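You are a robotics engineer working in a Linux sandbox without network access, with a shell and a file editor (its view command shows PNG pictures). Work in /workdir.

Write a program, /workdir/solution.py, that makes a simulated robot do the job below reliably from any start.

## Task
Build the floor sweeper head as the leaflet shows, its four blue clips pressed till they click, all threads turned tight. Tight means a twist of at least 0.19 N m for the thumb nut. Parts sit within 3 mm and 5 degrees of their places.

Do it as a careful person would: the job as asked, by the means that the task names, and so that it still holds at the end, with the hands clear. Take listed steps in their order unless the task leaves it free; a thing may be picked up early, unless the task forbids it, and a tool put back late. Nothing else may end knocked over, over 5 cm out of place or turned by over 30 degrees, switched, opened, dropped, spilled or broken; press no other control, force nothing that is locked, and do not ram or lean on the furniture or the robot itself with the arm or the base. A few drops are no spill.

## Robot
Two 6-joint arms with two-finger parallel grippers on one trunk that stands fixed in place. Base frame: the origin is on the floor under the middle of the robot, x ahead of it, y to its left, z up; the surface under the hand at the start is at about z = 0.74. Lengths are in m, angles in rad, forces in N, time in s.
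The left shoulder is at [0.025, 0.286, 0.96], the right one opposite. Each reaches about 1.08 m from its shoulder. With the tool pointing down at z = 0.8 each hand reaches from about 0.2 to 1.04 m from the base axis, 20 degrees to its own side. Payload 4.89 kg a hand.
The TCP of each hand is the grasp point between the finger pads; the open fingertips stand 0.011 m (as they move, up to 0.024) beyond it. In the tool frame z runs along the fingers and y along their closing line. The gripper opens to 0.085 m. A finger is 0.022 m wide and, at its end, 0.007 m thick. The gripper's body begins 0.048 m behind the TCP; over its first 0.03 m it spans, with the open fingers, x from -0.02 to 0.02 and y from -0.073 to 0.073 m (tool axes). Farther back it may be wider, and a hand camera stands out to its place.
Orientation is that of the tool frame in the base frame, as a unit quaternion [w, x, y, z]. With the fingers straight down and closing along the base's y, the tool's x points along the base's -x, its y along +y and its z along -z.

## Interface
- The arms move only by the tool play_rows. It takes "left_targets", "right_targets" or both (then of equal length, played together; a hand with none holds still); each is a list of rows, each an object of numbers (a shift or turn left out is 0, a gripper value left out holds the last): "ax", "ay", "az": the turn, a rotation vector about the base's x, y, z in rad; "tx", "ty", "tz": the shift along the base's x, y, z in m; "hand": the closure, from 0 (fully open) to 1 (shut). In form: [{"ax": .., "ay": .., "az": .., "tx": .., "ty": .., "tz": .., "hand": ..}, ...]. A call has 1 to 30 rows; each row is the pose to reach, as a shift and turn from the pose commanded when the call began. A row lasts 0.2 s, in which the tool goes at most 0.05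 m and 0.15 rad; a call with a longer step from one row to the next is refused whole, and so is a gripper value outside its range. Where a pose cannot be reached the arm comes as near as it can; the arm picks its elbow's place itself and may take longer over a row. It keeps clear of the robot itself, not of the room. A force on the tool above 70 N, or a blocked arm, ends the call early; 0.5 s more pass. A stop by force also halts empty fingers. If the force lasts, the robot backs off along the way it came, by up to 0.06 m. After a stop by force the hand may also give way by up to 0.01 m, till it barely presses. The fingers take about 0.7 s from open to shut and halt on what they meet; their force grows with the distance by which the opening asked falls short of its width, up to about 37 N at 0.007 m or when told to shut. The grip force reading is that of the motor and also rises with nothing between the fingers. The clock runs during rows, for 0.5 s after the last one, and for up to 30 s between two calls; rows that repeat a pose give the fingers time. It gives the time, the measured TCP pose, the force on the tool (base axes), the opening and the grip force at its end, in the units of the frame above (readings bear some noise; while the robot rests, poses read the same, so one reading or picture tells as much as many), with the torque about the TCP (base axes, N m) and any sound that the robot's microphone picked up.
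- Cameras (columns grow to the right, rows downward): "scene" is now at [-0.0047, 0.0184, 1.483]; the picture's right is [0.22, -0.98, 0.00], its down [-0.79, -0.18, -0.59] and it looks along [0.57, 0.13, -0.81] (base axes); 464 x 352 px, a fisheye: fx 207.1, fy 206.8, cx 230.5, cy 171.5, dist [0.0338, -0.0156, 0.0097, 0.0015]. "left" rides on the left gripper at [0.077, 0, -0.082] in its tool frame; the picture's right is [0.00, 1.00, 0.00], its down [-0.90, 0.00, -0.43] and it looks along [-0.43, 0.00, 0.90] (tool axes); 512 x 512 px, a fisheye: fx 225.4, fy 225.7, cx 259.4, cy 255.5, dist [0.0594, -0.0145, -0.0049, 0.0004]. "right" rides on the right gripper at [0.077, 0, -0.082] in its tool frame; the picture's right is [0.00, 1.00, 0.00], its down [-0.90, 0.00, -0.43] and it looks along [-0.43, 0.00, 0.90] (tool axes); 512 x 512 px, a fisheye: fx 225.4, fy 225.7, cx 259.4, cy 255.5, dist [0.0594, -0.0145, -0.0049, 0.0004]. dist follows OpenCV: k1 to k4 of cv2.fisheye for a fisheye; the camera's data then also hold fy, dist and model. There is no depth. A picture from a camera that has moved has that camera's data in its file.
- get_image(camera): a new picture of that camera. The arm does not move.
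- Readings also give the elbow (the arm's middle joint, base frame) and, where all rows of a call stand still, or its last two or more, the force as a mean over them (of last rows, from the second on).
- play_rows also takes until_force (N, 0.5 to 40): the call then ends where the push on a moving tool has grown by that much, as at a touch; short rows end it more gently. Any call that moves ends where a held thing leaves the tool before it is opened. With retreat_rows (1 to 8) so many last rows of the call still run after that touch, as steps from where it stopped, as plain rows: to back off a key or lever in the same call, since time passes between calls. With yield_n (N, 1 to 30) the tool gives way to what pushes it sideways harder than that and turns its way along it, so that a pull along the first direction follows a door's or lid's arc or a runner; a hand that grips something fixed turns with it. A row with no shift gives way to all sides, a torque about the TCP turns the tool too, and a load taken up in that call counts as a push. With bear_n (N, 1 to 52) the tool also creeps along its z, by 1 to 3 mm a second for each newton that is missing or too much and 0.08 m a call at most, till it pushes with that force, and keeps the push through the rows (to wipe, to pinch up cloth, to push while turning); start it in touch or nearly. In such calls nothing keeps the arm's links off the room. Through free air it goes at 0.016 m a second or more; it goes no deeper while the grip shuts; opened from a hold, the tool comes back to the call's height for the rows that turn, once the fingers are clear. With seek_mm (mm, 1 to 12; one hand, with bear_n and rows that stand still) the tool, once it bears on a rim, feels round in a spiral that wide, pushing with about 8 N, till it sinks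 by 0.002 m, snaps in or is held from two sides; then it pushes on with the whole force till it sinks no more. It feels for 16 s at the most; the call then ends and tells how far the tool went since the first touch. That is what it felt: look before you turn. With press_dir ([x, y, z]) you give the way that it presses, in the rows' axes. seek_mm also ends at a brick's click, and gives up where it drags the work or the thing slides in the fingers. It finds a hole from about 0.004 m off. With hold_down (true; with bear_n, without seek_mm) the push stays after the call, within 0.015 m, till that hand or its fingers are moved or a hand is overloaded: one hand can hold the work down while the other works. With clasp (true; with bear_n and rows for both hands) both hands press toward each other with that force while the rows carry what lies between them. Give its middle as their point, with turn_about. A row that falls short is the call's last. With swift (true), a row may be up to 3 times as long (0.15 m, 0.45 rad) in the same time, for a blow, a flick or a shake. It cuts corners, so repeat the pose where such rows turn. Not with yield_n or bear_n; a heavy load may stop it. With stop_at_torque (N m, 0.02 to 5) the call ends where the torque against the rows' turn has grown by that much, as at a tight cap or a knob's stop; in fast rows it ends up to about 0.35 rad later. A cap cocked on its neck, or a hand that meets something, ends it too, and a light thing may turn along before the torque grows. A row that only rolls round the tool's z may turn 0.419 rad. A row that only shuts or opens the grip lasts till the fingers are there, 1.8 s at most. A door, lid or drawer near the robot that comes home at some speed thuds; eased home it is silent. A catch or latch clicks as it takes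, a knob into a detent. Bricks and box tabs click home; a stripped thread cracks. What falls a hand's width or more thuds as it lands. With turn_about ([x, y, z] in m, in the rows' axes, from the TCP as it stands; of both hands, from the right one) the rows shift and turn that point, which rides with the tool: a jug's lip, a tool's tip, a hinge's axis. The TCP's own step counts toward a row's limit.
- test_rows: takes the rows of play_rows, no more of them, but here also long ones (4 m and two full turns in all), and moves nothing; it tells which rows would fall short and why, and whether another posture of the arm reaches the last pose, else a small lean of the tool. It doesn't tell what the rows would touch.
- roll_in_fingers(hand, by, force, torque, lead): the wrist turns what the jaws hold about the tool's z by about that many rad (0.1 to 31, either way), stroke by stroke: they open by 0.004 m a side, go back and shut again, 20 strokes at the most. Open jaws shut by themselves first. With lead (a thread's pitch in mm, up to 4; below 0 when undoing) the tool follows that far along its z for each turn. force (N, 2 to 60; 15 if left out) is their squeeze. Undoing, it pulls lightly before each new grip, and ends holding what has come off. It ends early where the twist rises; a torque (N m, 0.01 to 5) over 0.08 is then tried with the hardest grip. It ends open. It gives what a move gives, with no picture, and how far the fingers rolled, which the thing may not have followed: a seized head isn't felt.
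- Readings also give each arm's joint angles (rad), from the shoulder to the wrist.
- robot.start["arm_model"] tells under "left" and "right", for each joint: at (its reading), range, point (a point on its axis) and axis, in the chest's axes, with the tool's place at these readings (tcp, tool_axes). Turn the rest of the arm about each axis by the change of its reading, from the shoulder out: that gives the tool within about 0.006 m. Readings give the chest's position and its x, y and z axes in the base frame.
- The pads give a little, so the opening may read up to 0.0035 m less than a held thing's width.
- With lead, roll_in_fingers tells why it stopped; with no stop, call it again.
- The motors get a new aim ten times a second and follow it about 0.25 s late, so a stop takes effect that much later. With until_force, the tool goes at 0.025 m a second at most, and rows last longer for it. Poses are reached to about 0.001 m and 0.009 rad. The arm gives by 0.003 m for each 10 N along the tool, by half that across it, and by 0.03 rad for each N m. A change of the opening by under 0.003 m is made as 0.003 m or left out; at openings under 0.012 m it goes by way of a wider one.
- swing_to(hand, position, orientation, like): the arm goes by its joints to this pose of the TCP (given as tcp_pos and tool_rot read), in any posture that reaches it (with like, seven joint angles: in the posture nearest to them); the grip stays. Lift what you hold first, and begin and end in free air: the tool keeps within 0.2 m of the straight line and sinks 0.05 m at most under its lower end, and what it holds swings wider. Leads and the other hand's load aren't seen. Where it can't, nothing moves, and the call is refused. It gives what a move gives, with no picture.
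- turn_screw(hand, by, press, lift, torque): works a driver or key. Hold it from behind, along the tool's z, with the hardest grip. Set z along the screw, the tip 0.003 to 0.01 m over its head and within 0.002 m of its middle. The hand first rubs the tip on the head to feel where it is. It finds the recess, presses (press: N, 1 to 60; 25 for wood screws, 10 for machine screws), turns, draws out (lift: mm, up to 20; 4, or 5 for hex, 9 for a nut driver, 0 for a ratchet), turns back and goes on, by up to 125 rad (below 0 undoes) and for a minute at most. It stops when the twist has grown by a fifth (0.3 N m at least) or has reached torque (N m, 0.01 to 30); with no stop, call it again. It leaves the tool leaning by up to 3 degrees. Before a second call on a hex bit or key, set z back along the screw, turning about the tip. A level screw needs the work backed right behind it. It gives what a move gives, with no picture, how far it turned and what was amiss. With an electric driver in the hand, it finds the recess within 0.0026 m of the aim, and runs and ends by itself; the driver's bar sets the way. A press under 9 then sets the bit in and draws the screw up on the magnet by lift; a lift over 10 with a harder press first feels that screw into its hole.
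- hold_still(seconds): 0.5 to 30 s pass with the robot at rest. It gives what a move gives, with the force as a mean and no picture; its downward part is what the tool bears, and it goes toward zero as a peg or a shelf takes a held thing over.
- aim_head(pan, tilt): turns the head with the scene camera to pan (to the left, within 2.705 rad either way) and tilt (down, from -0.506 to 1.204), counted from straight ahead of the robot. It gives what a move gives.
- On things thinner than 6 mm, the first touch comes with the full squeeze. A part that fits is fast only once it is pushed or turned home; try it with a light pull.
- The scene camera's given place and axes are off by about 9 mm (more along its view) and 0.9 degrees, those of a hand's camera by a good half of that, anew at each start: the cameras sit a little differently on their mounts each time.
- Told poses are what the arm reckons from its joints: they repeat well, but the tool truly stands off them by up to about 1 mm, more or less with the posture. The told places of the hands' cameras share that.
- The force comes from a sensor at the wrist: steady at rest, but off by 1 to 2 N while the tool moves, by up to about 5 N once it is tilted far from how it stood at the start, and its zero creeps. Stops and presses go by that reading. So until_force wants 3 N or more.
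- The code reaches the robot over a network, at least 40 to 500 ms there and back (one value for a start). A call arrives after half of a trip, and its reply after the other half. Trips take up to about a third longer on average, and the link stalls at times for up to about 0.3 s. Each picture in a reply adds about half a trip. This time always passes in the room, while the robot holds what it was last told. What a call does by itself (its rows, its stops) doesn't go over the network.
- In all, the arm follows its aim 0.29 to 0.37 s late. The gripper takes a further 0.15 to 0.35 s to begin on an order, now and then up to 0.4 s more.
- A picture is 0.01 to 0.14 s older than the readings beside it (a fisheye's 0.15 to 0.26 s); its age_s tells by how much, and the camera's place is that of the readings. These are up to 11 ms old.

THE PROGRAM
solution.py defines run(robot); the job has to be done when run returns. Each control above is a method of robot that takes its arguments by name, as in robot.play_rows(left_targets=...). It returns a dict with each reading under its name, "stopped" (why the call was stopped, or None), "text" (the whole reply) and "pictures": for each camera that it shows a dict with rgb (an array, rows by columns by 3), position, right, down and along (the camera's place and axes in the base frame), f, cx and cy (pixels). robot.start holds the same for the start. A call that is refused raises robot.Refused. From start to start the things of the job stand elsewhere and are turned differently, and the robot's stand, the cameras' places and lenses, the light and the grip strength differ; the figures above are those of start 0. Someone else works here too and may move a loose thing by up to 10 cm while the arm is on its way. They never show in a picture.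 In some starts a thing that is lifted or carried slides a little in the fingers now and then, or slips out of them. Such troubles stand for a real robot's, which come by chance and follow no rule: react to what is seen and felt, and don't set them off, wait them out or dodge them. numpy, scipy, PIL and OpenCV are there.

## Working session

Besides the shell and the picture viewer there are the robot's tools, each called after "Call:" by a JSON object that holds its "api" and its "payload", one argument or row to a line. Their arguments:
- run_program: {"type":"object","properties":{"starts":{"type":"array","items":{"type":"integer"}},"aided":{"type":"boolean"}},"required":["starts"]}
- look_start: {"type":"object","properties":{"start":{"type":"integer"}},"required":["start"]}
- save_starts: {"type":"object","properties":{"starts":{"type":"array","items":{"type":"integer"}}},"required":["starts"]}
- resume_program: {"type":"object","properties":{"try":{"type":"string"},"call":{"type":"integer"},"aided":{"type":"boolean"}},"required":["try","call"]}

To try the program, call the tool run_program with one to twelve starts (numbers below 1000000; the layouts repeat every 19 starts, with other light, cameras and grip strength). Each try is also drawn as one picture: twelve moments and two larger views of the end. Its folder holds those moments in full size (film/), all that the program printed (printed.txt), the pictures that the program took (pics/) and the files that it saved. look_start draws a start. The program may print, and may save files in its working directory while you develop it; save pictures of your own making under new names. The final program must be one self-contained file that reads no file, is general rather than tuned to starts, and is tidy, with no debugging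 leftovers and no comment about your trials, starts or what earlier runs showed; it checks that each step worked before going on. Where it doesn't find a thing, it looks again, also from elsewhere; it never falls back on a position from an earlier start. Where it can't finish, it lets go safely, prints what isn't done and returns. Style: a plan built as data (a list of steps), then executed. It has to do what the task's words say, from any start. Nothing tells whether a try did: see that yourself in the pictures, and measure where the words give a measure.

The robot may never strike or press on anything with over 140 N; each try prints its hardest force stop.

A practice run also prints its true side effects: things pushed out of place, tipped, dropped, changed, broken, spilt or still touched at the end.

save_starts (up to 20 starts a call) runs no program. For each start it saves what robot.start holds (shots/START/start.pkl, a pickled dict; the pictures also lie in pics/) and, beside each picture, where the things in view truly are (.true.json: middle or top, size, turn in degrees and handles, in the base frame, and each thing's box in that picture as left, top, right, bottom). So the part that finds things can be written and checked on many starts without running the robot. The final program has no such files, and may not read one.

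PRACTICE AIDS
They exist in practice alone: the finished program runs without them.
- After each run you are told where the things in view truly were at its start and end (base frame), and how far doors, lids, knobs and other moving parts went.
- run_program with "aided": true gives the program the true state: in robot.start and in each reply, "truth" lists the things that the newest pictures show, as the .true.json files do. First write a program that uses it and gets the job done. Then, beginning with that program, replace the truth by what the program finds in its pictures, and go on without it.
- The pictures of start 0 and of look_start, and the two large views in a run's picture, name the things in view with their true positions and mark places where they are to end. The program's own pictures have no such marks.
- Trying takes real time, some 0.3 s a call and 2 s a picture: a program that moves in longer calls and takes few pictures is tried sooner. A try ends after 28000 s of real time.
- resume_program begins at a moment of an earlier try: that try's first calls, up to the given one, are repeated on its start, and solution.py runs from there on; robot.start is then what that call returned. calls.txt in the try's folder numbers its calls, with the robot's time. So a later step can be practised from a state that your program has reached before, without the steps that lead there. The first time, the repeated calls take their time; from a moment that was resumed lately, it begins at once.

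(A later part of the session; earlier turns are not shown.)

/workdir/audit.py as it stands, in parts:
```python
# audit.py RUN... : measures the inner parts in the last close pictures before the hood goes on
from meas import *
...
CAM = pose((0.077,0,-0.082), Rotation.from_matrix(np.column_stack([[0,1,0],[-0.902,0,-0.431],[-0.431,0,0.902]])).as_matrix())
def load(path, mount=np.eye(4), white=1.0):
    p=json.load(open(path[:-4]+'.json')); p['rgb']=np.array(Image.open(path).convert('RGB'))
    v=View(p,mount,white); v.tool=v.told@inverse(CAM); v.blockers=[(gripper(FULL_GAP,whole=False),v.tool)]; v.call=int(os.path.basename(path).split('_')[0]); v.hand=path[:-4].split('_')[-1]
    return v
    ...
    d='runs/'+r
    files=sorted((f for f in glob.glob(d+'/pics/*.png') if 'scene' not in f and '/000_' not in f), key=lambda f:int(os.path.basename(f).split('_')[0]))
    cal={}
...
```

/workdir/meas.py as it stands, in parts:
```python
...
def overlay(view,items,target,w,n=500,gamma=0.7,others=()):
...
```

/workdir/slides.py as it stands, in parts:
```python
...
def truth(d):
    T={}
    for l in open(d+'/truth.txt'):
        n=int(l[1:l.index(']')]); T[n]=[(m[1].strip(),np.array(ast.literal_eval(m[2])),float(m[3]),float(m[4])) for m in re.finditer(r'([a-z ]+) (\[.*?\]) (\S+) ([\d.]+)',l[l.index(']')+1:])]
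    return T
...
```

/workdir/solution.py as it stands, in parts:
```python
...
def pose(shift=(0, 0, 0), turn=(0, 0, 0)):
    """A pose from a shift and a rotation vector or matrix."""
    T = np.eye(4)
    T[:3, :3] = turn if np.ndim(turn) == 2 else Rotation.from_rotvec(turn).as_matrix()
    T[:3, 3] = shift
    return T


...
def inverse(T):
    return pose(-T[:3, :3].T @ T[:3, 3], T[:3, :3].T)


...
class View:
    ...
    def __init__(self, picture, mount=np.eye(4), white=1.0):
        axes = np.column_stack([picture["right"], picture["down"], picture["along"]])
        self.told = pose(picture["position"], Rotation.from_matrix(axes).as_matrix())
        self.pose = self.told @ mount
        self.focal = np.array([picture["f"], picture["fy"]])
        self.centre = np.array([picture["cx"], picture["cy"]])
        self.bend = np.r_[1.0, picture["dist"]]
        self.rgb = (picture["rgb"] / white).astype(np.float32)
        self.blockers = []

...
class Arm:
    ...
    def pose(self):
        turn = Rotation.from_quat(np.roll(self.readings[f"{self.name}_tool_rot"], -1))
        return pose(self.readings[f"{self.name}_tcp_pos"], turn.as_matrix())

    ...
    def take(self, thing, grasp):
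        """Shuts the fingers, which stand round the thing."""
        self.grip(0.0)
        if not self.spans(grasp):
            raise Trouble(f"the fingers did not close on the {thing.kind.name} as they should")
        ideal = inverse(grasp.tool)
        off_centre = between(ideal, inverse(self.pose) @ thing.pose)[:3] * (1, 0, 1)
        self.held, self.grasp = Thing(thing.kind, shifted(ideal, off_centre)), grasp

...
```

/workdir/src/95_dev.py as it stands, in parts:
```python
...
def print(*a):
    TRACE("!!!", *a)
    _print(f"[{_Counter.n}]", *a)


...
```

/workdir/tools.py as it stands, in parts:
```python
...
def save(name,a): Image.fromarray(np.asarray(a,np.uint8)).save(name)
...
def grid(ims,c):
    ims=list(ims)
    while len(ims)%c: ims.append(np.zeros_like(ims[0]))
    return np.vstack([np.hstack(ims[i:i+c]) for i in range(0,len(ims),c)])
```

View /workdir/tmp/a.png

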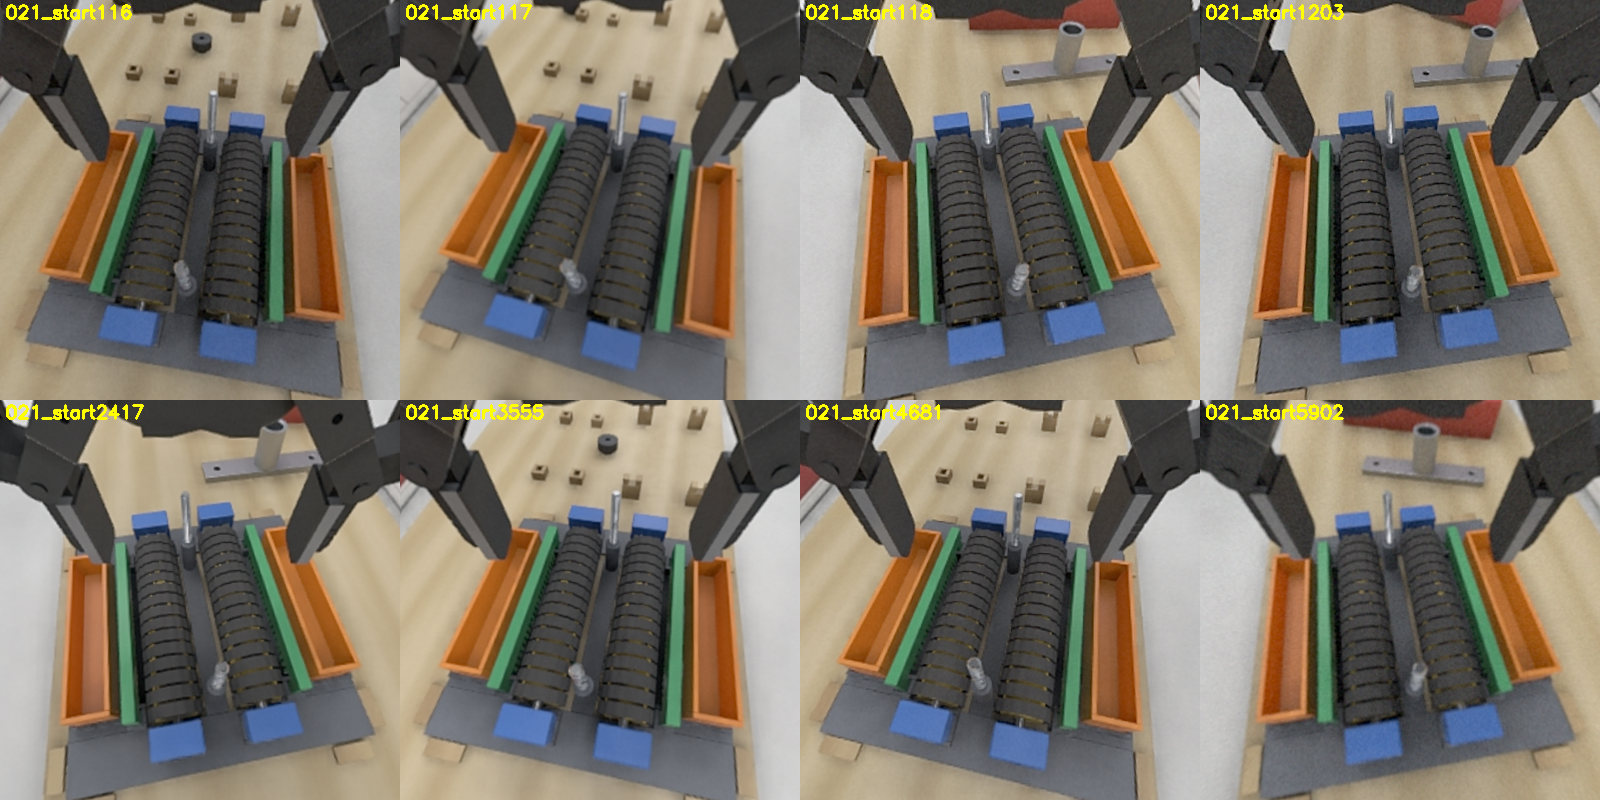

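```bash
cd /workdir && python3 - <<'E'
import glob,re,collections
for f in sorted(glob.glob('runs/01[0-8]_*/truth.txt')):
    lines=open(f).read().strip().split('\n')
    last=None
    for l in lines[::-1]:
        if 'sweeper frame' in l and l.count('brush roller')==2 and re.search(r'sweeper hood \[[^\]]*0\.783\]',l): last=l;break
    if not last: continue
    items=re.findall(r'([a-z ]+) \[([^\]]*)\] (\S+) (\S+?)(?:;|$)',last)
    fr=[i for i in items if 'frame' in i[0]][0]; c=[float(x) for x in fr[1].split(',')]
    s=[]
    for n,p,y,t in items:
        p=[float(x) for x in p.split(',')]
        if 'brush' in n: s.append(f"roller dx{abs(p[0]-c[0])*1000-27.25:+.1f} dy{(p[1]-c[1])*1000:+.0f}")
        if 'hood' in n or 'bracket' in n: s.append(f"{n.split()[-1]} {(p[0]-c[0])*1000:+.0f},{(p[1]-c[1])*1000:+.0f}")
    print(f[5:-10],'; '.join(s))
E
```

```text
012_start23 roller dx-0.2 dy+0; roller dx-0.2 dy-1; hood +0,+0; bracket +0,+0
012_start27 roller dx-0.2 dy+0; roller dx-0.3 dy+0; hood +1,+0; bracket +1,+0
012_start28 roller dx-0.2 dy+0; roller dx-0.3 dy-1; hood +1,-1; bracket +0,+0
012_start32 roller dx-0.2 dy+0; roller dx-1.3 dy+0; hood +0,+0; bracket +0,+0
013_start38 roller dx+0.8 dy+0; roller dx+0.8 dy+0; hood +0,-1; bracket +0,+0
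013_start40 roller dx-0.2 dy-1; roller dx-0.3 dy+0; hood +1,+0; bracket +0,+1
013_start41 roller dx-1.2 dy+0; roller dx-0.3 dy+0; hood +0,+1; bracket +0,+1
013_start42 roller dx-0.2 dy+0; roller dx-0.2 dy+0; hood -1,+1; bracket -1,+1
013_start43 roller dx-1.2 dy-1; roller dx-0.2 dy-2; hood +0,+0; bracket +0,+0
013_start45 roller dx-0.2 dy+0; roller dx-1.3 dy+0; hood +0,+1; bracket +0,+0
013_start48 roller dx-0.2 dy+0; roller dx-0.3 dy+0; hood +0,+1; bracket +0,+1
014_start38 roller dx-0.2 dy+0; roller dx-1.2 dy+0; hood +0,+0; bracket +0,+1
014_start53 roller dx-0.2 dy-1; roller dx-1.2 dy-1; hood +0,+0; bracket +0,+1
016_start64 roller dx-1.2 dy+0; roller dx-0.3 dy+0; hood +0,+0; bracket +1,+0
016_start65 roller dx-0.2 dy-1; roller dx-0.3 dy+0; hood +1,-1; bracket +0,-1
016_start66 roller dx-0.2 dy-1; roller dx-0.3 dy+0; hood +0,-1; bracket +0,-1
016_start70 roller dx-1.2 dy-1; roller dx-0.3 dy+0; hood +0,+0; bracket +0,+0
018_start79 roller dx+0.8 dy+0; roller dx-0.3 dy+1; hood +0,-1; bracket +0,-1
018_start80 roller dx+0.8 dy-1; roller dx-1.2 dy-1; hood +1,+0; bracket +1,+0
018_start84 roller dx+0.8 dy+0; roller dx-0.3 dy-1; hood +0,+0; bracket +0,+0
018_start87 roller dx+0.8 dy+2; roller dx+0.7 dy+2; hood +1,+0; bracket +0,+0
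018_start89 roller dx-0.2 dy+0; roller dx-1.3 dy-2; hood +1,+0; bracket +1,+0
018_start90 roller dx-0.3 dy-1; roller dx-0.2 dy-1; hood +1,+0; bracket -1,-1
```

```bash
cd /workdir && cat > tmp/missed.py <<'E'
import sys; sys.argv=sys.argv[:1]
src=open('audit.py').read().split("ims=[]")[0]; exec(src)
ims=[]
for d in sorted(glob.glob('runs/019_*')+glob.glob('runs/02[01]_*')):
    txt=open(d+'/printed.txt').read()
    if 'did not close' not in txt: continue
    what=[l for l in txt.split('\n') if 'did not close' in l][0].split(' at ')[0]
    files=sorted((f for f in glob.glob(d+'/pics/*.png') if 'scene' not in f and '/000_' not in f), key=lambda f:int(os.path.basename(f).split('_')[0]))[23:]
    T=[]
    for f in files:
        p=json.load(open(f[:-4]+'.json')); ax=np.column_stack([p['right'],p['down'],p['along']])
        T.append((int(os.path.basename(f).split('_')[0]),f,pose(p['position'],Rotation.from_matrix(ax).as_matrix())@inverse(CAM)))
    c=[]
    for i in range(len(T)-3):
        xy=np.array([t[2][:2,3] for t in T[i:i+4]])
        if np.ptp(xy,axis=0).max()<0.002 and 6<=T[i+2][0]-T[i+1][0]<=12 and T[i+1][0]-T[i][0]<=3 and T[i+3][0]-T[i+2][0]<=3 and np.ptp([t[2][2,3] for t in T[i:i+4]])<0.004: c.append(i)
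    print(d,what,[(T[i+1][0],T[i+3][0],T[i+1][2][:2,3].round(2).tolist()) for i in c])
    for i in c[:1]:
        for k in (1,3):
            v=load(T[i+k][1]); im=overlay(v,[],np.r_[T[i+1][2][:2,3],0.755],0.24,300); cv2.putText(im,f"{d[9:]} {what[-8:]} #{v.call}",(3,15),0,0.45,(255,255,0),1); cv2.drawMarker(im,(150,150),(255,0,255),0,10); ims.append(im)
save('tmp/a.png',grid(ims,4))
E
./py tmp/missed.py; grep -n -i "open(\|TRACE\|KEEP(\|CHECKPOINT\|DEV\|truth\|pickle\|json\|import os\|start [0-9]\|trial\|debug" solution.py; python3 tmp/lint.py; wc -l solution.py
```

```text
runs/019_start101 hood [(525, 538, [0.63, 0.05]), (560, 572, [0.63, -0.06])]
runs/019_start106 bearing block [(647, 659, [0.58, 0.1]), (678, 690, [0.58, -0.01])]
runs/020_start110 bearing clip [(476, 488, [0.63, 0.2]), (508, 520, [0.63, 0.09])]
runs/020_start111 bearing block [(487, 500, [0.63, 0.1]), (522, 534, [0.63, -0.01])]
runs/020_start112 bearing clip [(465, 477, [0.58, 0.15]), (497, 509, [0.58, 0.04])]
runs/021_start116 thumb nut [(476, 488, [0.58, 0.1]), (508, 518, [0.56, -0.19]), (562, 574, [0.58, -0.01])]
runs/021_start3555 bearing clip [(283, 293, [0.48, -0.42]), (469, 481, [0.58, 0.1]), (501, 513, [0.58, -0.01])]
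runs/021_start5902 bearing clip [(229, 239, [0.78, -0.25]), (477, 490, [0.63, 0.2]), (511, 523, [0.63, 0.09])]
undefined []
unused ['_', 'click', '__str__', 'run']
unused attrs set()
click {'step'}
[]
2011 solution.py
```

View /workdir/tmp/a.png

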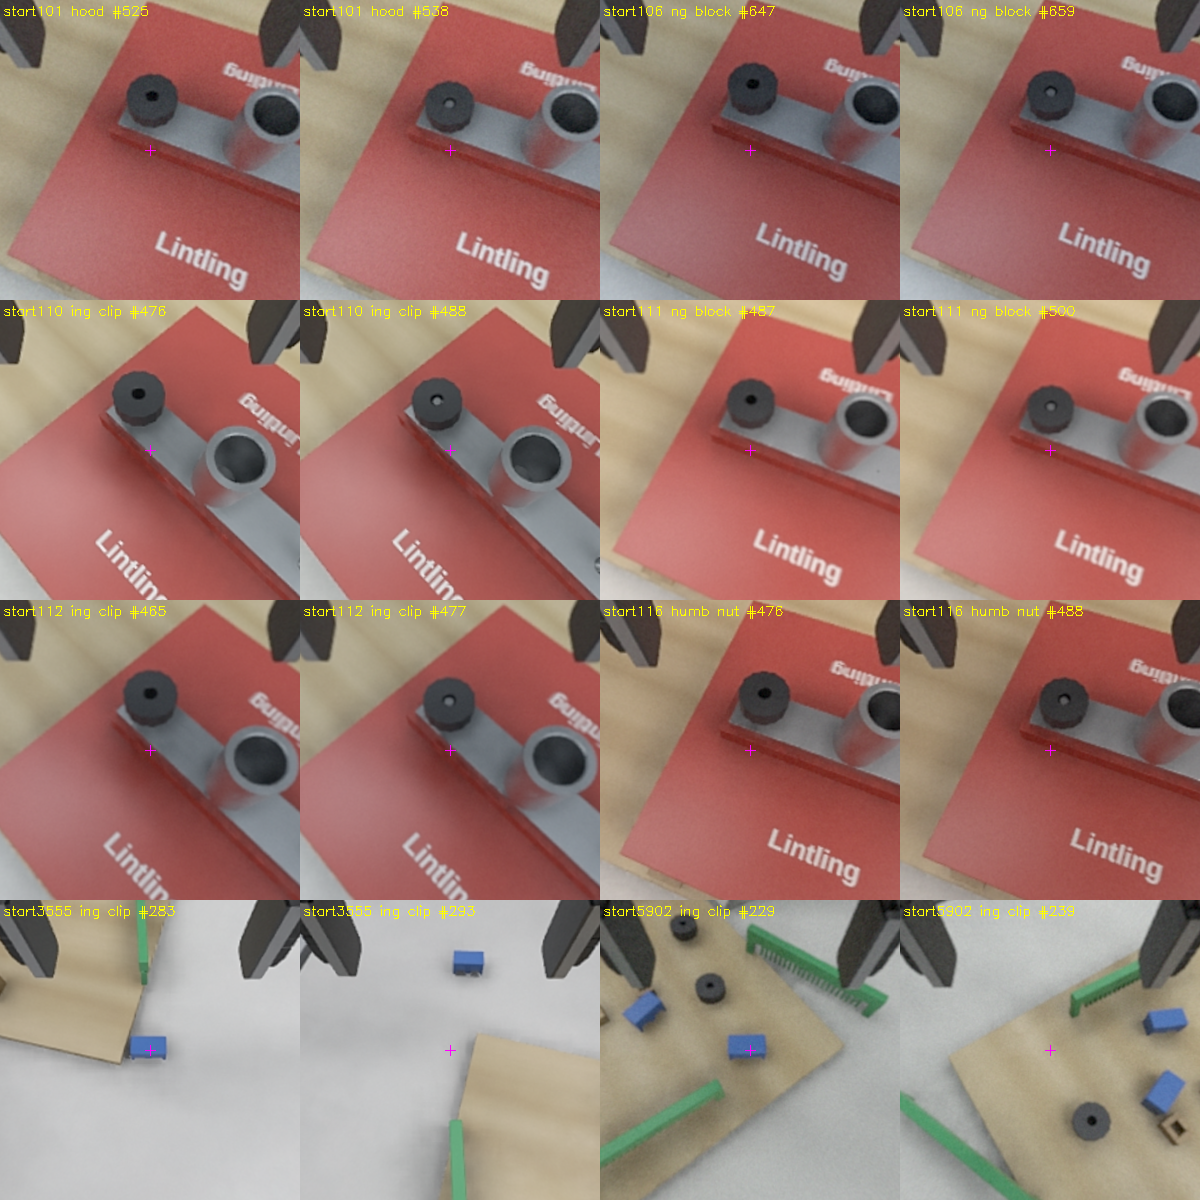

